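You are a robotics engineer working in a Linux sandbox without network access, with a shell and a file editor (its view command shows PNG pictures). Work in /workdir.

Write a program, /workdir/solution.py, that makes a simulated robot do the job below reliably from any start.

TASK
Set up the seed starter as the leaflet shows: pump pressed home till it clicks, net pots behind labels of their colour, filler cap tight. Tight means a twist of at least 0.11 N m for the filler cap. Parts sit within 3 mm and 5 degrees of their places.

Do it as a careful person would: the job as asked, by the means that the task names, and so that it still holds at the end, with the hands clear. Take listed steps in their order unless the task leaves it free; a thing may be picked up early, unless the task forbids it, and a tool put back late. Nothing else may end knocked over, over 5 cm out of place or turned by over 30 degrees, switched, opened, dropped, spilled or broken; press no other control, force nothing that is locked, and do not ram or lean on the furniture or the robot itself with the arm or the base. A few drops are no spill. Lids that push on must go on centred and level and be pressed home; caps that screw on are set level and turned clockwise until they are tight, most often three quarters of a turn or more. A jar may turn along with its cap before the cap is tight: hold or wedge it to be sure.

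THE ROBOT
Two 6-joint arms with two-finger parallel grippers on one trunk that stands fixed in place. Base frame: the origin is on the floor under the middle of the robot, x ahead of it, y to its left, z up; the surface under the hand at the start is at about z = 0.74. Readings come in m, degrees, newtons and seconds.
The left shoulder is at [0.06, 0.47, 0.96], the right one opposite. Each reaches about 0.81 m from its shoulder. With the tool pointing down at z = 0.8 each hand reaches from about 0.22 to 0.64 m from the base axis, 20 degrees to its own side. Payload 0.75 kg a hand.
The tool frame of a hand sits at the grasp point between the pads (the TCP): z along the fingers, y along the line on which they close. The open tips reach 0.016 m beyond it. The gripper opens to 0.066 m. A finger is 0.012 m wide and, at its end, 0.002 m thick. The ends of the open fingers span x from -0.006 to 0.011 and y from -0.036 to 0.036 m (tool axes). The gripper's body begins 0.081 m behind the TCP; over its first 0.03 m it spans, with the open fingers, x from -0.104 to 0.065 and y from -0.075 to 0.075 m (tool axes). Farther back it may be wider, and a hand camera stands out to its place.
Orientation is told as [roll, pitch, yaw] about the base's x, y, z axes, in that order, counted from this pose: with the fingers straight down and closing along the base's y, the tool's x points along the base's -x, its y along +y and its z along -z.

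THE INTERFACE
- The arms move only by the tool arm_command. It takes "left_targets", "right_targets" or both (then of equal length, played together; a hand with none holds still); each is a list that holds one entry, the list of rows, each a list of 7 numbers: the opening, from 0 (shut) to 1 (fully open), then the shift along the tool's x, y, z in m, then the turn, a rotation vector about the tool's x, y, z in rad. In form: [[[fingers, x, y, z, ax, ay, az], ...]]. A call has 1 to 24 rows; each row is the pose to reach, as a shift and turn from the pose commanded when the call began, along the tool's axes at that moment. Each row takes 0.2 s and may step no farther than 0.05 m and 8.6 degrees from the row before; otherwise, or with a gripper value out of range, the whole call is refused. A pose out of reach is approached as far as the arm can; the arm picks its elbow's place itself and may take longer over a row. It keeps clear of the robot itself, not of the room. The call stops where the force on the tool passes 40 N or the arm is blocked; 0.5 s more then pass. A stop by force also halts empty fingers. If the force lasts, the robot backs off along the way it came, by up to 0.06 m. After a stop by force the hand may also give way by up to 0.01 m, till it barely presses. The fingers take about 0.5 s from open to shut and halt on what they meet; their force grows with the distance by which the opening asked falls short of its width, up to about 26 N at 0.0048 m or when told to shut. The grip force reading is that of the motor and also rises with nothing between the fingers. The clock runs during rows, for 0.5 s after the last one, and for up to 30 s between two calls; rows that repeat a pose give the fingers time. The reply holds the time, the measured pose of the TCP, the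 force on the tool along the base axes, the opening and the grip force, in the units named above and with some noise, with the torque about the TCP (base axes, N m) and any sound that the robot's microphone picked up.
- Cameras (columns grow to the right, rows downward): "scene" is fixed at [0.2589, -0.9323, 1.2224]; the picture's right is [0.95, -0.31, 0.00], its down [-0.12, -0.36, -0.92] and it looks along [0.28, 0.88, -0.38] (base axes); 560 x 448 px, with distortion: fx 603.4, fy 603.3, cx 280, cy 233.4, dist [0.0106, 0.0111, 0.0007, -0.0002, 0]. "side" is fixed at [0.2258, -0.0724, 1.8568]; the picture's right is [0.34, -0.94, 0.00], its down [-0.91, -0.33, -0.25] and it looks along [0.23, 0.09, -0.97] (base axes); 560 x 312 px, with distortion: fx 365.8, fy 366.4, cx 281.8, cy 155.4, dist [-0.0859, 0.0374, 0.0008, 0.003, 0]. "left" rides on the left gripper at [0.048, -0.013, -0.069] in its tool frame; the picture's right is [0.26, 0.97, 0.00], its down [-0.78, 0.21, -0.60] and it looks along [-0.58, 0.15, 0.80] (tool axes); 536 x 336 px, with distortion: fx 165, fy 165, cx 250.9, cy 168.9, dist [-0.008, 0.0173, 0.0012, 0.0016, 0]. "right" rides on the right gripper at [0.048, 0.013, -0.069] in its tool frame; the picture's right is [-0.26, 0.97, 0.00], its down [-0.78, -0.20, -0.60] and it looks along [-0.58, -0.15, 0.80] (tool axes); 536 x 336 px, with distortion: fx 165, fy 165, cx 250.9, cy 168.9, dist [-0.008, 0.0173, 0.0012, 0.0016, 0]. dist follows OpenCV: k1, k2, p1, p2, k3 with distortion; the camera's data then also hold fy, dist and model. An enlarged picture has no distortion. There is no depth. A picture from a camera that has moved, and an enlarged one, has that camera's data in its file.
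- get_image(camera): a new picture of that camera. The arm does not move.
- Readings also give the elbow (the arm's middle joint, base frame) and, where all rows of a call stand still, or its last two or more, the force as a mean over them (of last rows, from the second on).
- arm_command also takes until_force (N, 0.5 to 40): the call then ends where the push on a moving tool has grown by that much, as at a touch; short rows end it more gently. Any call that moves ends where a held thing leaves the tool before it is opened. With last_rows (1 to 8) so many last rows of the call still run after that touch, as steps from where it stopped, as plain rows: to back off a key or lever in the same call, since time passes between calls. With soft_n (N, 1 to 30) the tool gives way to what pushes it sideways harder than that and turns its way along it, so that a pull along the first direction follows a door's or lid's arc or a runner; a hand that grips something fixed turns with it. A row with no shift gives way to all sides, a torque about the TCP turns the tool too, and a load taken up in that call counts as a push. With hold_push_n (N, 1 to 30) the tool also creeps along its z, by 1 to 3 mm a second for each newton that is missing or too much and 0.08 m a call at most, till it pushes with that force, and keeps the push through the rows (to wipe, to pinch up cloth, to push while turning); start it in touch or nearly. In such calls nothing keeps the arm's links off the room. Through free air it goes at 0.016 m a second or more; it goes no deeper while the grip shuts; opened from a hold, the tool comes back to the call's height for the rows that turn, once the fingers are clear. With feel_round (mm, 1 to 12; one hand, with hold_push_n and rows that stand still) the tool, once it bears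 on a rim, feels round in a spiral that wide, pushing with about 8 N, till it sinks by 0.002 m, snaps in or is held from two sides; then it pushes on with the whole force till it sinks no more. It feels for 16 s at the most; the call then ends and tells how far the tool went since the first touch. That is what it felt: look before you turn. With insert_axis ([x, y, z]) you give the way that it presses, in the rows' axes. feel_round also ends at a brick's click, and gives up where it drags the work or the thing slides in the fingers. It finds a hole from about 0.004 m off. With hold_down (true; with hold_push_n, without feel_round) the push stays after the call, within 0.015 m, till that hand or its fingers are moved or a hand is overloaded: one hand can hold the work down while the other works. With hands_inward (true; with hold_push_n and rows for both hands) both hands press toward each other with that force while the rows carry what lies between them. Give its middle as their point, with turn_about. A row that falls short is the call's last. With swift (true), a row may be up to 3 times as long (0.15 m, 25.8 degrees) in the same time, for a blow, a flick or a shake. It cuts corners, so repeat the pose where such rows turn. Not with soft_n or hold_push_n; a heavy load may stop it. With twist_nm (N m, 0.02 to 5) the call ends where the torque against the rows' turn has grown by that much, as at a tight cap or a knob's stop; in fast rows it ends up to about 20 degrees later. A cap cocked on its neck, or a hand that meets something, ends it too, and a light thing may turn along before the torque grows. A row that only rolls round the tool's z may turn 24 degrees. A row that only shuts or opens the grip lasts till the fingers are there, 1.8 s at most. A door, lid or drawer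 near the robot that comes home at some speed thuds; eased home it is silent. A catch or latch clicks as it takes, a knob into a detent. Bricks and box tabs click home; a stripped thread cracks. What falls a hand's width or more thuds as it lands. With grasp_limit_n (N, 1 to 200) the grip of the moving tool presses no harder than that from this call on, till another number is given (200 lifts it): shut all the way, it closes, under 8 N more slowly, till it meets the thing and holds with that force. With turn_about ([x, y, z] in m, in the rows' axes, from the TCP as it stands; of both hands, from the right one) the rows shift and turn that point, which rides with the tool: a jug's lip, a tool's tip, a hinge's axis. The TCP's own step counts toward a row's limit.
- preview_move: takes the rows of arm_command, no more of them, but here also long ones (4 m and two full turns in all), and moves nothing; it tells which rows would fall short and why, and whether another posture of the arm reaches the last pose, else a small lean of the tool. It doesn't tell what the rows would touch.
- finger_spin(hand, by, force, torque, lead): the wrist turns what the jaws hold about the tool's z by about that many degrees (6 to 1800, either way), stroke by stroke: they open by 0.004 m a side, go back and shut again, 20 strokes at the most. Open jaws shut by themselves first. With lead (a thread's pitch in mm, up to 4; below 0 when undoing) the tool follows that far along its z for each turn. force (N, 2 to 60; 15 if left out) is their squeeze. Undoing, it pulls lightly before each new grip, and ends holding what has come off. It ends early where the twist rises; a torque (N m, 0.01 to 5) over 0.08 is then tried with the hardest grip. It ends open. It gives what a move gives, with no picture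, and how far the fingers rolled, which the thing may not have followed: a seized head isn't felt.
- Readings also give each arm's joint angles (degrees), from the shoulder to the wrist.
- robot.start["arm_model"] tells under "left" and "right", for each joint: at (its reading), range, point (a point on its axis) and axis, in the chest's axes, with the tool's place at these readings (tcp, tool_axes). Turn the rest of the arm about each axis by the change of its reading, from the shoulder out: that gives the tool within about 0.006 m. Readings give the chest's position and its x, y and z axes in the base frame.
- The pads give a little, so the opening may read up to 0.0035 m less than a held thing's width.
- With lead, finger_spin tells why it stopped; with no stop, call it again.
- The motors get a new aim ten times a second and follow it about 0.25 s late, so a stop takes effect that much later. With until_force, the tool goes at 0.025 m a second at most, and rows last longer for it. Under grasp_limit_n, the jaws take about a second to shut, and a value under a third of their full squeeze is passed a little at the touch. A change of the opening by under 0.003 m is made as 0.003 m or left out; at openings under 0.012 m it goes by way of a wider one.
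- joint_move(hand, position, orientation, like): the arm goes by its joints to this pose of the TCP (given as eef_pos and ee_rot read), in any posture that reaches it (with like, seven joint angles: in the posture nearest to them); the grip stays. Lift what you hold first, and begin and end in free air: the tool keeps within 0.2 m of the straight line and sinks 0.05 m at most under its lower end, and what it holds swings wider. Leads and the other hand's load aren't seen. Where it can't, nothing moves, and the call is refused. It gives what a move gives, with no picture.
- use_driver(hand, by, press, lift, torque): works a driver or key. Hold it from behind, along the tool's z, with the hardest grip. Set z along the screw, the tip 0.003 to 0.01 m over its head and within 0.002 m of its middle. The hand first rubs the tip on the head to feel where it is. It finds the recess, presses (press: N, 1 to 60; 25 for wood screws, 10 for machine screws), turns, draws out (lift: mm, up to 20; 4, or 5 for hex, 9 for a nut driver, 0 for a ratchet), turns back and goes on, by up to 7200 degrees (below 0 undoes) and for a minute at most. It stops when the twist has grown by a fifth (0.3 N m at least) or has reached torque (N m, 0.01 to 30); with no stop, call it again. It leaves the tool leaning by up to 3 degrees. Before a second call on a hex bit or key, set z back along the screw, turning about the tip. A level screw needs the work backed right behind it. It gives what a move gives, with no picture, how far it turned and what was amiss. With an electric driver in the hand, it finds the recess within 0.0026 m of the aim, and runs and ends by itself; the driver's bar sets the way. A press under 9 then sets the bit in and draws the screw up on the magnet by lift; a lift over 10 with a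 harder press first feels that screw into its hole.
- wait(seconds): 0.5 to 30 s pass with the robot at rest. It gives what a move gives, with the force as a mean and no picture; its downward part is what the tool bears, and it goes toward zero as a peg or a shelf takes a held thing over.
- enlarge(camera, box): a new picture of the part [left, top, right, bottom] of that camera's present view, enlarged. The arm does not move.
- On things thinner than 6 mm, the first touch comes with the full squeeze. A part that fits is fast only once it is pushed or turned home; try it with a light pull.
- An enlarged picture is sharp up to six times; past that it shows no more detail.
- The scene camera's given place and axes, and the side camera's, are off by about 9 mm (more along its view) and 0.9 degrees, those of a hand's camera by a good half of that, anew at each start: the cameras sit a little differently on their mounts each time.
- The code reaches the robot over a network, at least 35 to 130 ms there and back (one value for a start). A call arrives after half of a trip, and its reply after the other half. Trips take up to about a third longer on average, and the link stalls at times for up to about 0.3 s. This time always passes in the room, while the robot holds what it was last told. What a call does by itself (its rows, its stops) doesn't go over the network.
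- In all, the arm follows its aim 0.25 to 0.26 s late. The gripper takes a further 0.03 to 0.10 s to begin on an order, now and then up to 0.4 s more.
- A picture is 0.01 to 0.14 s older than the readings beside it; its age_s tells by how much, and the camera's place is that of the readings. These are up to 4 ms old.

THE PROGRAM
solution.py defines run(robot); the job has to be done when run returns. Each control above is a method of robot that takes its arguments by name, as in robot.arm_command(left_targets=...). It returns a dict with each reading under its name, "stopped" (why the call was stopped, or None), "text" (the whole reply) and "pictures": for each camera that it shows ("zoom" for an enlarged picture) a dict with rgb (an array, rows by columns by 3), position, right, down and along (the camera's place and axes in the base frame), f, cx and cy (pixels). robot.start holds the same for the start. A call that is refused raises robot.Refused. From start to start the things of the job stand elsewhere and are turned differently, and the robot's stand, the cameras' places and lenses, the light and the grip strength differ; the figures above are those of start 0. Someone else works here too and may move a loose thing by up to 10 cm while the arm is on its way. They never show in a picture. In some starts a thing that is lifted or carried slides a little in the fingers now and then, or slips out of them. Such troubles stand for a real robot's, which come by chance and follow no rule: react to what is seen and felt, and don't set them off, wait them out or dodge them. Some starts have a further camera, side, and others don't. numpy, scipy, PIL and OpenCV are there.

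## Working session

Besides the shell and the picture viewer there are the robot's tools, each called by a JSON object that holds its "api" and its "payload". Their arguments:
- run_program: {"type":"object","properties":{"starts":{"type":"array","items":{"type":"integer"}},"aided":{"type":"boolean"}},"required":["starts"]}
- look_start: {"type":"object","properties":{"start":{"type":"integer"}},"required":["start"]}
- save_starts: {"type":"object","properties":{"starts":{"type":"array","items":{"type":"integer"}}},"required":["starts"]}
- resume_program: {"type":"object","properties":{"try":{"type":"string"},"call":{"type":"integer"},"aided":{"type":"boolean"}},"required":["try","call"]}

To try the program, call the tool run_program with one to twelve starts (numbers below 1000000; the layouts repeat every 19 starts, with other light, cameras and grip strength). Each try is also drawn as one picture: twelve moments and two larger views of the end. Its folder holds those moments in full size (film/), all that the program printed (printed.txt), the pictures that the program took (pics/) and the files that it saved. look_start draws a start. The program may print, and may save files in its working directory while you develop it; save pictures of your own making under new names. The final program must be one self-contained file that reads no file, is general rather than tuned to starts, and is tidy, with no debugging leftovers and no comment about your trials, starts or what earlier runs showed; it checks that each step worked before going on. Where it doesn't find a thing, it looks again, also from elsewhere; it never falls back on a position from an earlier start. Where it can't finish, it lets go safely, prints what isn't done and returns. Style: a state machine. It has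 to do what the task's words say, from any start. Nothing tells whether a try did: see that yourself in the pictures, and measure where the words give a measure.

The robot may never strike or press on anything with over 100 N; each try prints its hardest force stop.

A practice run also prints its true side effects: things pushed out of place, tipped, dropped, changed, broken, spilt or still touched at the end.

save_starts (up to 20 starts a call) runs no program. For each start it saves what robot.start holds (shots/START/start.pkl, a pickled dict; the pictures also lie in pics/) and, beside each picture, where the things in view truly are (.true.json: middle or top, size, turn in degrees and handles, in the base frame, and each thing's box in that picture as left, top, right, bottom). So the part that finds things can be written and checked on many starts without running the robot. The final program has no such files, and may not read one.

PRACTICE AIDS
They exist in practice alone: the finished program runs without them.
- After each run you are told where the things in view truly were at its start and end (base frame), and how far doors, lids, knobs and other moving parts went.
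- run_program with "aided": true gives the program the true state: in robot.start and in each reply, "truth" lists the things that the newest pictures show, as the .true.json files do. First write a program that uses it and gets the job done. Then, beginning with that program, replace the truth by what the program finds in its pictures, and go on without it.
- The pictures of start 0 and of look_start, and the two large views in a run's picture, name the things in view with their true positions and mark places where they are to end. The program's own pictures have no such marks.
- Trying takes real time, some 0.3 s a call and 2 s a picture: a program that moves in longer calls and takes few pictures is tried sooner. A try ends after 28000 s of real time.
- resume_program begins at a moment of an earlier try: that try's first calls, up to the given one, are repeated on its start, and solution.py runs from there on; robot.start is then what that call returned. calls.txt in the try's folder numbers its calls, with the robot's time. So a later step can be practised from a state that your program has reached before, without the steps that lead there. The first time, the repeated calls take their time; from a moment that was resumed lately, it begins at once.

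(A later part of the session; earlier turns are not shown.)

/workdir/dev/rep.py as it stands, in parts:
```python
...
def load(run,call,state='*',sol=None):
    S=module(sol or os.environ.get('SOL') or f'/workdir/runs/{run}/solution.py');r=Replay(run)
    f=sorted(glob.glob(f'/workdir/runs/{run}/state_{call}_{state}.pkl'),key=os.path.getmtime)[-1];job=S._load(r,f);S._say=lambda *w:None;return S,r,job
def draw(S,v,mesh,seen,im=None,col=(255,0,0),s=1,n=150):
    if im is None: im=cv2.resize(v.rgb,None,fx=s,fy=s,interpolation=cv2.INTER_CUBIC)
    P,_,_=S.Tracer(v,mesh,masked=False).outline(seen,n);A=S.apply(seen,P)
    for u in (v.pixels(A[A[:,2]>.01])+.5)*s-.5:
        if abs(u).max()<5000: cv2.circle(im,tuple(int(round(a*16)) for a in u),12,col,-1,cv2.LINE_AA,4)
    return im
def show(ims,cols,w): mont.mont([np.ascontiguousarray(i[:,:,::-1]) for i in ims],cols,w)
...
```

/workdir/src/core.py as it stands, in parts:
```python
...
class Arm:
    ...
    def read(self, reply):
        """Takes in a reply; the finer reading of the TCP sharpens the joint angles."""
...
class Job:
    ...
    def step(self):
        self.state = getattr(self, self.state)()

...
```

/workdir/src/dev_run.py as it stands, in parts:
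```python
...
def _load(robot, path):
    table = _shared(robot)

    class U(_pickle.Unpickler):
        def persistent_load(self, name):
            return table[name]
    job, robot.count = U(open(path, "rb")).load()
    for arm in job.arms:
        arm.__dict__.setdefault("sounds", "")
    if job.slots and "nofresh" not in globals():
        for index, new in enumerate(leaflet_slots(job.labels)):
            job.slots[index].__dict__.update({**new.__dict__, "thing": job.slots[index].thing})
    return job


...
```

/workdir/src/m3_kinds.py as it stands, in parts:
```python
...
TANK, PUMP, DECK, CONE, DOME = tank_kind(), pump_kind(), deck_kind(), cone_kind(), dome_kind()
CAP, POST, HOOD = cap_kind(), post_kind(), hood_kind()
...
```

```bash
cd /workdir; for s in 19; do sed -n '/fit filler/,$p' runs/019_start$s/trace.txt | grep -v "tank m0.[89]\| plan \|next_part\|grasp True" | cut -c1-150; done
```

```text
#193 t322 fit filler cap left lean 0 w34 cost 1.2
     sight #196 filler cap m0.75 s0.67 t0.98 [-0.  -0.1 -0.1] [ 0.4 -0.2  0.4]
     lower to 4.0  -> [-0.6  0.2  5.2] [0.5, 0.6, 6.0]  
     lower to 0.0 2.0 -> [-0.5  0.2  5.2] [-2.0, 2.4, 14.3]  
   stroke 0 125 w 0.0326
      z 5.2 lag 0.1 0.03 0.7 
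      z 4.9 lag 0.1 0.06 -0.3 
      z 4.9 lag 0.2 0.04 4.5 
      z 4.8 lag 0.3 0.02 3.2 
      z 5.0 lag -0.1 0.02 0.6 
      z 4.9 lag 0.1 0.07 -0.3 
      z 5.0 lag 0.1 0.04 1.4 
      z 4.9 lag 0.1 0.05 1.3 
      z 4.7 lag 0.3 0.02 1.6 
      z 4.5 lag 0.2 0.06 1.8 
      z 4.4 lag 0.2 0.04 1.7 
      z 4.2 lag 0.2 0.02 0.0 
   stroke 1 125 w 0.0326
      z 3.8 lag 0.4 0.07 0.4 
      z 3.9 lag 0.3 0.05 -0.2 
      z 3.8 lag 0.2 0.09 -0.8 
      z 3.6 lag 0.3 0.07 -0.2 
      z 3.6 lag 0.1 0.07 -0.2 
      z 3.6 lag 0.1 0.09 0.2 
      z 3.5 lag 0.2 0.08 0.0 
      z 3.4 lag 0.2 0.07 -0.3 
      z 3.3 lag 0.2 0.12 -0.2 
      z 3.2 lag 0.1 0.1 -0.7 
      z 3.2 lag 0.1 0.05 1.2 
      z 3.1 lag 0.1 0.06 -0.5 
   stroke 2 125 w 0.0326
      z 3.8 lag -0.1 0.08 1.5 
      z 3.8 lag 0.1 0.08 2.5 
      z 3.8 lag -0.0 0.04 -1.4 
      z 3.5 lag 0.2 0.06 1.3 
      z 3.5 lag 0.0 0.03 -0.7 
      z 3.6 lag -0.2 0.07 -0.9 
      z 3.6 lag 0.2 0.07 0.1 
      z 3.4 lag -0.4 0.03 0.3 
      z 3.2 lag 0.3 0.1 -0.3 
      z 3.2 lag 0.3 0.08 -2.0 
      z 3.0 lag -0.1 0.05 0.8 
      z 2.9 lag 0.3 0.07 1.0 
   stroke 3 125 w 0.0326
      z 3.1 lag 0.4 0.05 0.0 
      z 2.8 lag 0.2 0.08 0.7 
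      z 2.8 lag 0.1 0.07 0.3 
      z 3.1 lag 0.5 0.06 -0.8 
      z 3.0 lag 0.3 0.03 0.5 
      z 2.6 lag -0.0 0.04 0.0 
      z 2.6 lag 0.4 0.08 1.4 
      z 2.7 lag 0.3 0.04 0.0 
      z 2.7 lag 0.0 0.04 0.8 
      z 2.5 lag 0.2 0.04 1.1 
      z 2.5 lag 0.0 0.05 1.4 
      z 2.3 lag -0.2 0.0 0.7 
   stroke 4 125 w 0.0324
      z 2.6 lag 0.4 0.04 -0.2 
      z 2.6 lag 0.1 0.07 1.9 
      z 2.6 lag -0.1 0.08 -0.8 
      z 2.6 lag 0.0 0.09 3.3 
      z 2.5 lag 0.2 0.11 0.0 
      z 2.5 lag 0.2 0.16 -0.4 
      z 2.1 lag 0.3 0.25 -0.4 
      z 2.3 lag 0.6 0.44 0.1 
      z 2.3 lag 0.4 0.26 1.7 
      z 2.1 lag 0.2 0.33 2.0 
      z 2.0 lag 0.6 0.35 1.0 
      z 2.0 lag 1.1 0.44 2.5 
   stroke 5 125 w 0.0328
      z 2.4 lag 0.5 0.32 0.9 
      z 2.0 lag 0.6 0.37 3.7 
      z 2.0 lag 0.8 0.44 1.7 
      z 1.9 lag 0.5 0.24 5.8 
      z 2.0 lag 0.9 0.51 -1.0 
      z 2.1 lag 0.6 0.37 1.0 
      z 2.1 lag 0.3 0.24 0.6 
      z 2.3 lag 0.9 0.46 2.0 
      z 1.8 lag 0.4 0.33 3.3 
      z 1.7 lag 0.7 0.4 1.9 
      z 1.7 lag 0.7 0.27 2.7 
      z 1.6 lag 0.9 0.45 0.8 
#325 t510 check filler cap 
     sight #327 filler cap m0.81 s1.00 t0.98 [-0.5 -0.2 -0.6] [ 1.1 -2.2  1. ]
     TRUE filler cap [-88.  38.  70.] yaw 62 tilt 0 | believed [-88.2  36.7  71.1]
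#327 t512 pick lamp post right lean 14 w14 cost 0.3
     sight #331 lamp post m0.70 s1.00 t0.91 [-0.3  0.2  0.5] [-1.   0.4  0.4]
     sight #340 lamp post m0.77 s0.46 t0.97 [-0.1 -0.7 -0.8] [1.2 0.6 0. ]
#340 t531 fit lamp post right lean 13 w14 cost 0.1
     sight #343 lamp post m0.89 s0.47 t1.00 [-0.   0.6 -1.4] [-0.4 -0.2 -0.4]
     lower to 20.8 1.0 -> [-2.9 -2.2 23. ] [-0.5, -0.5, 2.7]  
     lower to 19.8 2.0 -> [ 0.8  0.8 21.6] [-0.1, 3.6, -1.0]  
     lower to 19.8 2.0 -> [ 1.4  1.1 18.2] [1.0, 3.7, -0.5]  
     lower to 19.8 2.0 -> [ 1.6  1.2 15.6] [2.2, 5.4, -2.7]  
     lower to 15.0 2.0 -> [ 1.1  0.4 13.1] [3.2, 3.7, -1.6]  
     lower to -0.5  -> [ 0.3  0.5 -0.2] [-1.4, -3.2, 4.3]  
#356 t555 check lamp post 
     sight #358 lamp post m0.77 s0.79 t0.98 [0.3 0.7 0.2] [0.7 0.1 0.3]
     TRUE lamp post [  0.  44. 133.] yaw 0 tilt 0 | believed [ -0.4  44.8 133.2]
#358 t556 pick lamp hood right lean 9 w22 cost 1.2
     sight #362 lamp hood m0.81 s0.53 t1.00 [ 0.1 -0.2  0.1] [-0.2  0.   0. ]
  TROUBLE the fingers shut to 0 mm instead of 22
#370 t576 finish lamp hood 
```

```bash
cd /workdir && tail -n 5 runs/019_start22/trace.txt; for s in 26 28; do grep "  z \|stroke" runs/019_start$s/trace.txt | awk '/stroke/{printf "\n%s:", $2; next}{printf " %s/%s/%s",$2,$4,$5}'; echo; sed -n '/check filler/,$p' runs/019_start$s/trace.txt | grep -v "tank m0.[89]\| plan \|next_part" | cut -c1-150; done
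```

```text
Traceback (most recent call last):
  File "solution.py", line 1962, in pick
    raise Trouble(f"the {part.kind.name} is not where it was")
<run_path>.Trouble: the dome is not where it was


0: 6.1/0.2/0.03 6.1/0.4/0.03 6.0/-0.0/0.04 5.9/0.3/0.09 5.8/0.2/0.1 5.8/0.4/0.09 5.9/0.1/0.09 5.6/0.5/0.04 5.5/0.2/0.04 5.5/0.2/0.07 5.6/0.2/0.07 5.3/0.1/0.08
1: 5.2/-0.1/0.04 5.2/0.0/0.06 5.1/-0.1/0.05 5.2/-0.0/0.07 5.2/-0.2/0.05 5.1/-0.2/0.09 4.9/-0.1/0.05 4.9/0.0/0.07 4.8/-0.3/0.05 4.7/0.2/0.04 4.5/-0.0/0.09 4.6/0.1/0.05
2: 4.8/-0.0/0.05 4.7/-0.2/0.02 4.7/0.2/0.07 4.5/0.4/0.04 4.7/-0.4/0.04 4.7/0.1/0.05 4.5/-0.0/0.04 4.5/-0.0/0.05 4.4/-0.1/0.06 4.4/-0.2/0.04 4.2/-0.1/0.06 4.1/-0.3/0.04
3: 4.8/0.1/0.08 4.8/0.6/0.09 4.7/0.1/0.11 4.7/0.1/0.09 4.5/-0.1/0.05 4.4/0.3/0.05 4.3/0.3/0.07 4.3/0.2/0.06 4.1/0.4/0.06 4.0/-0.2/0.03 4.0/-0.0/0.12 3.9/-0.1/0.05
4: 3.6/0.0/0.02 3.4/0.1/0.07 3.4/0.0/0.04 3.3/0.3/0.06 3.2/-0.2/0.05 3.2/0.1/0.08 3.1/0.2/0.15 3.1/1.0/0.43 3.1/0.3/0.33 2.9/0.1/0.35 2.7/0.7/0.35 2.8/0.5/0.32
5: 2.7/0.9/0.37 2.7/1.0/0.43 2.8/0.9/0.3 2.7/0.5/0.3 2.7/0.0/0.04 2.8/0.4/0.03 3.6/-0.0/-0.01 4.0/0.8/0.07 5.3/0.8/0.03 6.1/0.7/0.03 7.9/0.0/-0.01 8.4/0.3/0.06
#326 t502 check filler cap 
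     sight #328 filler cap m0.05 s1.00 t0.41 [-2.4 -1.1 -1.3] [ 0.  -1.2 -0.1]
     TRUE filler cap [-87.7  38.1  70. ] yaw 83 tilt 0 | believed [-90.5  34.3  79.5]
#328 t503 pick lamp post right lean 0 w14 cost 0.2
     sight #332 lamp post m0.73 s1.00 t0.94 [ 0.6  0.2 -0.5] [ 0.4 -0.2 -1.2]
     sight #338 lamp post m0.79 s0.45 t0.99 [-0.   0.2 -1.7] [-0.6  0.4 -0.1]
     grasp True [-0.1  0.   1.7] [-0.4  0.6  0.1] w 13.0
#338 t516 fit lamp post right lean 0 w14 cost 0.1
     sight #341 lamp post m0.78 s0.45 t0.93 [-0.  -0.5  0.3] [ 0.4 -0.1  0.2]
     grasp True [ 0.5  0.1 -0.3] [ 0.1 -0.4 -0.2] w 13.0
     sight #342 tank m0.52 s0.46 t0.96 [-5.3 -2.3 -0.1] [ 0.3  0.2 -0.7]
  TROUBLE the tank is not where it was
#346 t526 pick lamp hood right lean 20 w22 cost 2.8
     sight #350 lamp hood m0.85 s0.76 t0.99 [ 0.3 -1.3 -0.5] [ 0.1  0.2 -0.1]
     sight #358 lamp hood m0.77 s0.40 t1.00 [ 0.2 -0.   1.2] [ 0.2  0.1 -0.4]
     grasp True [-0.8  0.1 -1. ] [0.1 0.2 0.4] w 22.1
#358 t543 fit lamp hood right lean 20 w22 cost 1.2
     sight #362 lamp hood m0.71 s0.38 t1.00 [-0.1  0.3 -0.1] [0.2 0.  0.3]
     grasp True [-0.   0.1  0.1] [-0.1 -0.2 -0.3] w 22.1
     sight #363 tank m0.41 s0.50 t0.94 [-3.4 -1.4 -0.7] [-0.1  0.6 -0.4]
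  TROUBLE the tank is not where it was
#367 t555 finish lamp hood 

0: 5.3/-0.1/0.09 5.3/0.4/0.09 5.2/0.2/0.11 5.1/-0.3/0.02 5.1/0.3/0.08 5.0/0.0/0.08 4.9/-0.1/0.06 4.9/-0.2/0.1 4.8/0.2/0.09 4.7/-0.2/0.06 4.5/-0.2/0.05 4.6/-0.4/0.07
1: 4.4/-0.2/0.07 4.4/-0.1/0.08 4.4/-0.0/0.08 4.2/-0.5/0.08 4.1/-0.2/0.08 3.9/-0.1/0.1 3.9/-0.4/0.04 3.8/-0.0/0.07 3.7/-0.4/0.01 3.9/-0.1/0.02 3.7/-0.1/0.04 3.5/0.2/0.07
2: 2.8/-0.1/0.04 2.6/-0.3/0.07 2.5/0.1/0.09 2.6/-0.2/0.08 2.4/-0.4/0.04 2.5/-0.1/0.06 2.4/0.2/0.07 2.2/-0.4/0.11 2.1/-0.3/0.08 2.2/-0.2/0.07 2.1/-0.2/0.04 2.0/-0.4/0.09
3: 2.2/-0.1/0.07 2.4/0.2/0.06 2.2/-0.3/0.11 2.1/-0.3/0.1 1.9/-0.4/0.06 1.9/-0.4/0.08 1.7/-0.1/0.06 1.7/-0.4/0.05 1.7/-0.1/0.07 1.5/-0.3/0.02 1.5/-0.4/0.01 1.4/-0.3/0.0
4: 1.4/0.1/0.05 1.3/0.0/0.13 1.4/-0.3/0.06 1.1/0.4/0.13 1.1/-0.1/0.19 0.8/1.0/0.52 0.6/0.7/0.48 0.3/1.1/0.56 0.0/1.1/0.58 -0.1/0.4/0.35 -0.3/0.8/0.59 -0.2/0.6/0.47
5: -1.0/0.5/0.39 -0.8/1.2/0.6 -0.9/0.5/0.5 -0.9/0.5/0.36 -1.1/0.9/0.6 -1.1/1.0/0.5 -1.2/0.4/0.27 -1.1/1.0/0.52 -1.1/0.5/0.32 -1.4/0.3/0.2 -1.4/0.1/0.12 -1.1/-0.3/0.19
#308 t471 check filler cap 
     sight #310 filler cap m-0.01 s0.72 t0.35 [ 0.4  0.2 -0.1] [ 0.7 -0.  -0.1]
     TRUE filler cap [-88.6  37.4  70. ] yaw 179 tilt 0 | believed [-90.2  25.2  68.5]
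#310 t472 pick lamp post right lean 14 w14 cost 0.3
     sight #314 lamp post m0.77 s1.00 t0.91 [ 1.2 -0.1  0.4] [-0.6 -0.   1.2]
     sight #321 lamp post m0.82 s0.51 t0.96 [-0.2 -0.4 -1. ] [ 0.4 -0.3 -0.7]
     grasp True [0.7 0.2 0.9] [ 0.4 -0.4  0.6] w 12.9
#321 t489 fit lamp post right lean 14 w14 cost 0.2
     sight #324 lamp post m0.83 s0.50 t1.00 [ 0.2  1.1 -0.2] [0.3 0.2 0.6]
     grasp True [-1.  -0.2  0.4] [-0.4 -0.3 -0.5] w 12.9
     sight #325 tank m0.48 s0.46 t0.96 [ 1.9 -0.1 -0.1] [-0.  -0.2 -0.1]
     lower to 20.8 1.0 -> [-1.5 -1.9 25.3] [0.7, 0.0, 6.1]  
     lower to 19.8 2.0 -> [ 0.3  1.4 24.4] [-2.8, 1.6, 5.0]  
     lower to 19.8 2.0 -> [ 0.5  2.  21.8] [1.4, 5.3, 0.7]  
     lower to 19.8 2.0 -> [ 1.4  2.5 20.3] [-1.5, 1.9, 1.2]  
     lower to 15.0 2.0 -> [ 1.2  1.8 15.3] [1.8, 0.6, 1.5]  
     lower to -0.5  -> [1.1 1.9 1.2] [0.4, -0.3, 5.3]  
#340 t514 check lamp post 
     sight #342 lamp post m0.80 s0.84 t1.00 [ 0.   1.2 -1.4] [ 0.6  0.5 -1.3]
     TRUE lamp post [ -0.8  44.1 133. ] yaw 2 tilt 0 | believed [ -0.1  45.7 132.8]
#342 t515 pick lamp hood right lean 9 w22 cost 2.2
     sight #345 lamp hood m0.91 s0.80 t1.00 [ 0.3 -0.7  0. ] [ 0.5  0.3 -0.1]
     sight #353 lamp hood m0.87 s0.44 t0.99 [0.  0.3 0.3] [-0.3 -0.6  0.2]
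     grasp True [-0.1  0.3  0.1] [ 0.7 -0.3 -0.1] w 21.8
#353 t528 fit lamp hood right lean 10 w22 cost 1.6
     sight #357 lamp hood m0.76 s0.44 t1.00 [-0.1  1.2 -0.3] [ 1.9  0.5 -2. ]
     grasp True [-0.5 -0.2  0.6] [0.2 1.8 2.1] w 21.8
     sight #358 tank m0.51 s0.27 t0.99 [ 2.6  0.2 -0.6] [ 0.  -0.3 -0.1]
     sight #359 lamp post m0.56 s0.30 t1.00 [ 0.4 -0.   0. ] [0.  0.4 0.3]
     lower to 21.3 1.0 -> [ 1.5  1.9 25.4] [3.8, 3.7, -0.7]  
     lower to 20.3 2.0 -> [-5.1 -7.8 24.4] [2.8, 2.2, 1.4]  
     lower to 20.3 2.0 -> [-6.  -7.3 23.4] [5.7, 5.9, 1.6]  
     lower to 20.3 2.0 -> [-5.4 -6.3 22.3] [2.1, 1.4, 1.4]  
     lower to 15.0 2.0 -> [-3.6 -0.4 21.4] [1.1, 5.5, 8.3]  
     lower to 21.3 1.0 -> [-1.9 -2.4 23.5] [1.9, 5.2, -0.6]  
     lower to 20.3 2.0 -> [ 3.6  4.3 21.5] [0.9, 5.6, 0.1]  
     lower to 20.3 2.0 -> [ 4.   4.  21.3] [1.6, 6.2, 1.7]  
     lower to 20.3 2.0 -> [ 3.8  4.1 21.6] [-0.5, 0.6, 0.5]  
     lower to 15.0 2.0 -> [-1.3  2.8 21.1] [0.4, 0.8, 7.6]  
     lower to 21.3 1.0 -> [ 2.4 -2.3 23.5] [0.8, 1.4, 1.6]  
     lower to 20.3 2.0 -> [-2.4  1.  23.2] [-2.1, -3.7, -0.5]  
     lower to 20.3 2.0 -> [-2.   1.3 23.2] [-4.1, -4.7, -0.5]  
     lower to 20.3 2.0 -> [-2.8  1.  23.5] [-4.8, -5.4, 0.0]  
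     lower to 15.0 2.0 -> [-1.6 -0.3 23.1] [3.5, 6.2, 5.5]  
  TROUBLE the lamp hood does not go in
#386 t573 finish lamp hood 
```

```bash
cd /workdir/dev && python3 rep.py 019_start28 324 325 342 357 358 359; python3 - <<'EOF'
import pickle
L=pickle.load(open('/workdir/runs/019_start28/log.pkl','rb'))
for i in(342,353,357):
    print(i,[(t['name'][-4:],t['centre'],t['yaw'],t['tilt'],t['foot_top_z']) for t in L['calls'][i-1][2]['truth'] if t['name'][-4:] in('post','hood','tank')])
EOF
```

```text
342 [('tank', [0.321, -0.003, 0.783], -95.0, 0, [0.74, 0.826]), ('post', [0.365, -0.006, 0.873], -93.0, 0, [0.802, 0.944]), ('hood', [0.587, -0.365, 0.759], 38.0, 0, [0.748, 0.771])]
353 [('tank', [0.321, -0.003, 0.783], -95.0, 0, [0.74, 0.826]), ('post', [0.365, -0.006, 0.873], -93.0, 0, [0.802, 0.944]), ('hood', [0.586, -0.364, 0.782], 38.0, 0, [0.77, 0.794])]
357 [('tank', [0.321, -0.003, 0.783], -95.0, 0, [0.74, 0.826]), ('post', [0.365, -0.006, 0.873], -93.0, 0, [0.802, 0.944]), ('hood', [0.321, -0.004, 0.972], -92.0, 1, [0.959, 0.984])]Traceback (most recent call last):
  File "/workdir/dev/rep.py", line 33, in <module>
    S,r,job=load(run,max(s for s in states if s<c))
            ~~~~^^^^^^^^^^^^^^^^^^^^^^^^^^^^^^^^^^^
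  File "/workdir/dev/rep.py", line 21, in load
    f=sorted(glob.glob(f'/workdir/runs/{run}/state_{call}_{state}.pkl'),key=os.path.getmtime)[-1];job=S._load(r,f);S._say=lambda *w:None;return S,r,job
                                                                                                      ~~~~~~~^^^^^
  File "/workdir/runs/019_start28/solution.py", line 2092, in _load
    job.slots[index].__dict__.update({**new.__dict__, "thing": job.slots[index].thing})
    ~~~~~~~~~^^^^^^^
IndexError: list index out of range
```

View /workdir/tmp/x.png

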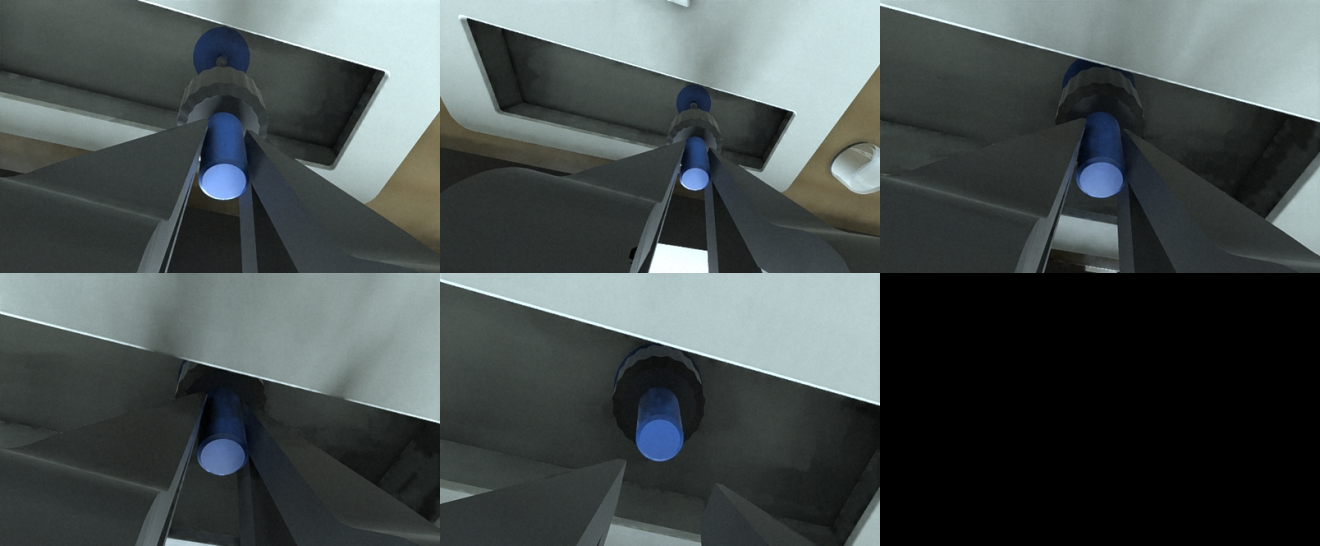

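```bash
cd /workdir && python3 - <<'EOF'
p='/workdir/src/dev_run.py';s=open(p).read()
a=s.index('    if job.slots and "nofresh"');b=s.index('    return job\n')
s=s[:a]+s[b:];open(p,'w').write(s)
p='/workdir/dev/rep.py';s=open(p).read()
s=s.replace("job=S._load(r,f)","S.nofresh=1;job=S._load(r,f)");open(p,'w').write(s)
EOF
cd dev; python3 rep.py 019_start28 324 325 342 357 358 359
```

```text
(no output)
```

View /workdir/tmp/x.png

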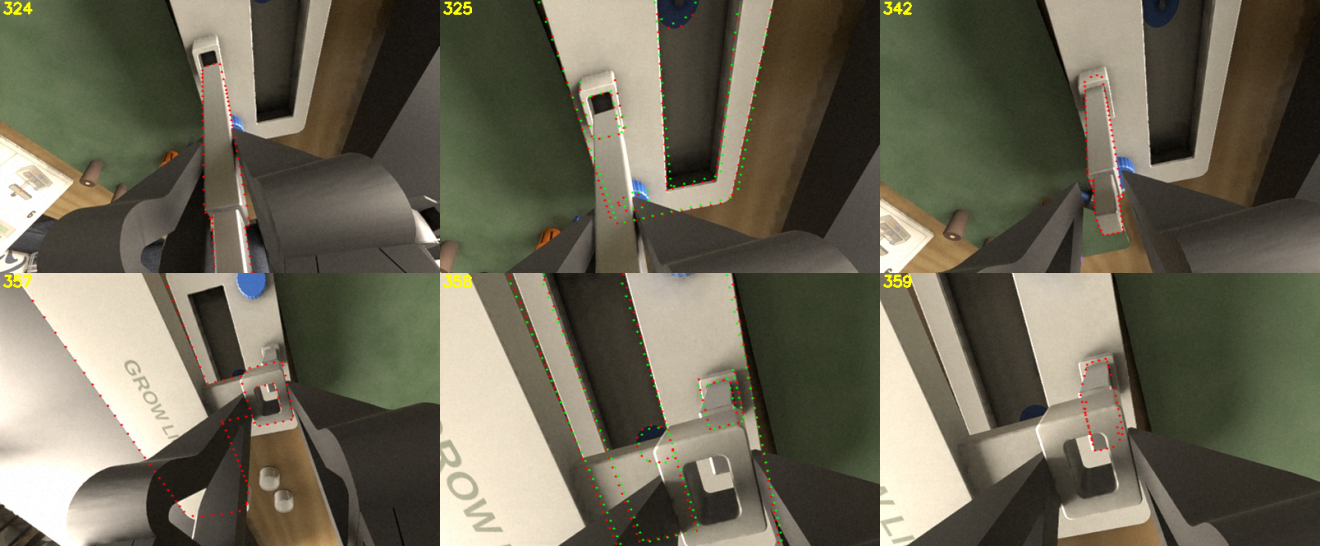

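```bash
cd /workdir
cat > dev/s1.py <<'EOF'
from rep import *
S,r,job=load('019_start28',342)
try:
    while r.count<359: job.step()
except Exception as e: print(e)
hs=[x for x in r.sights if x[1] is S.HOOD]
print([x[0] for x in hs])
vs={x[0]:x[2].view for x in r.sights}
ims=[draw(S,vs[345],S.HOOD.mesh,hs[0][2].seen,s=2,n=400)]
g=hs[-1][2]
ims.append(draw(S,vs[353],S.HOOD.mesh,hs[1][2].seen,s=2,n=400))
ims.append(draw(S,vs[359],S.HOOD.mesh,hs[1][2].seen,s=2,n=900))
ims.append(draw(S,vs[359],S.HOOD.mesh,g.seen,s=2,n=900))
show(ims,2,700)
EOF
cd dev && python3 s1.py
```

```text
the lamp hood does not go in
[345, 353, 357]
```

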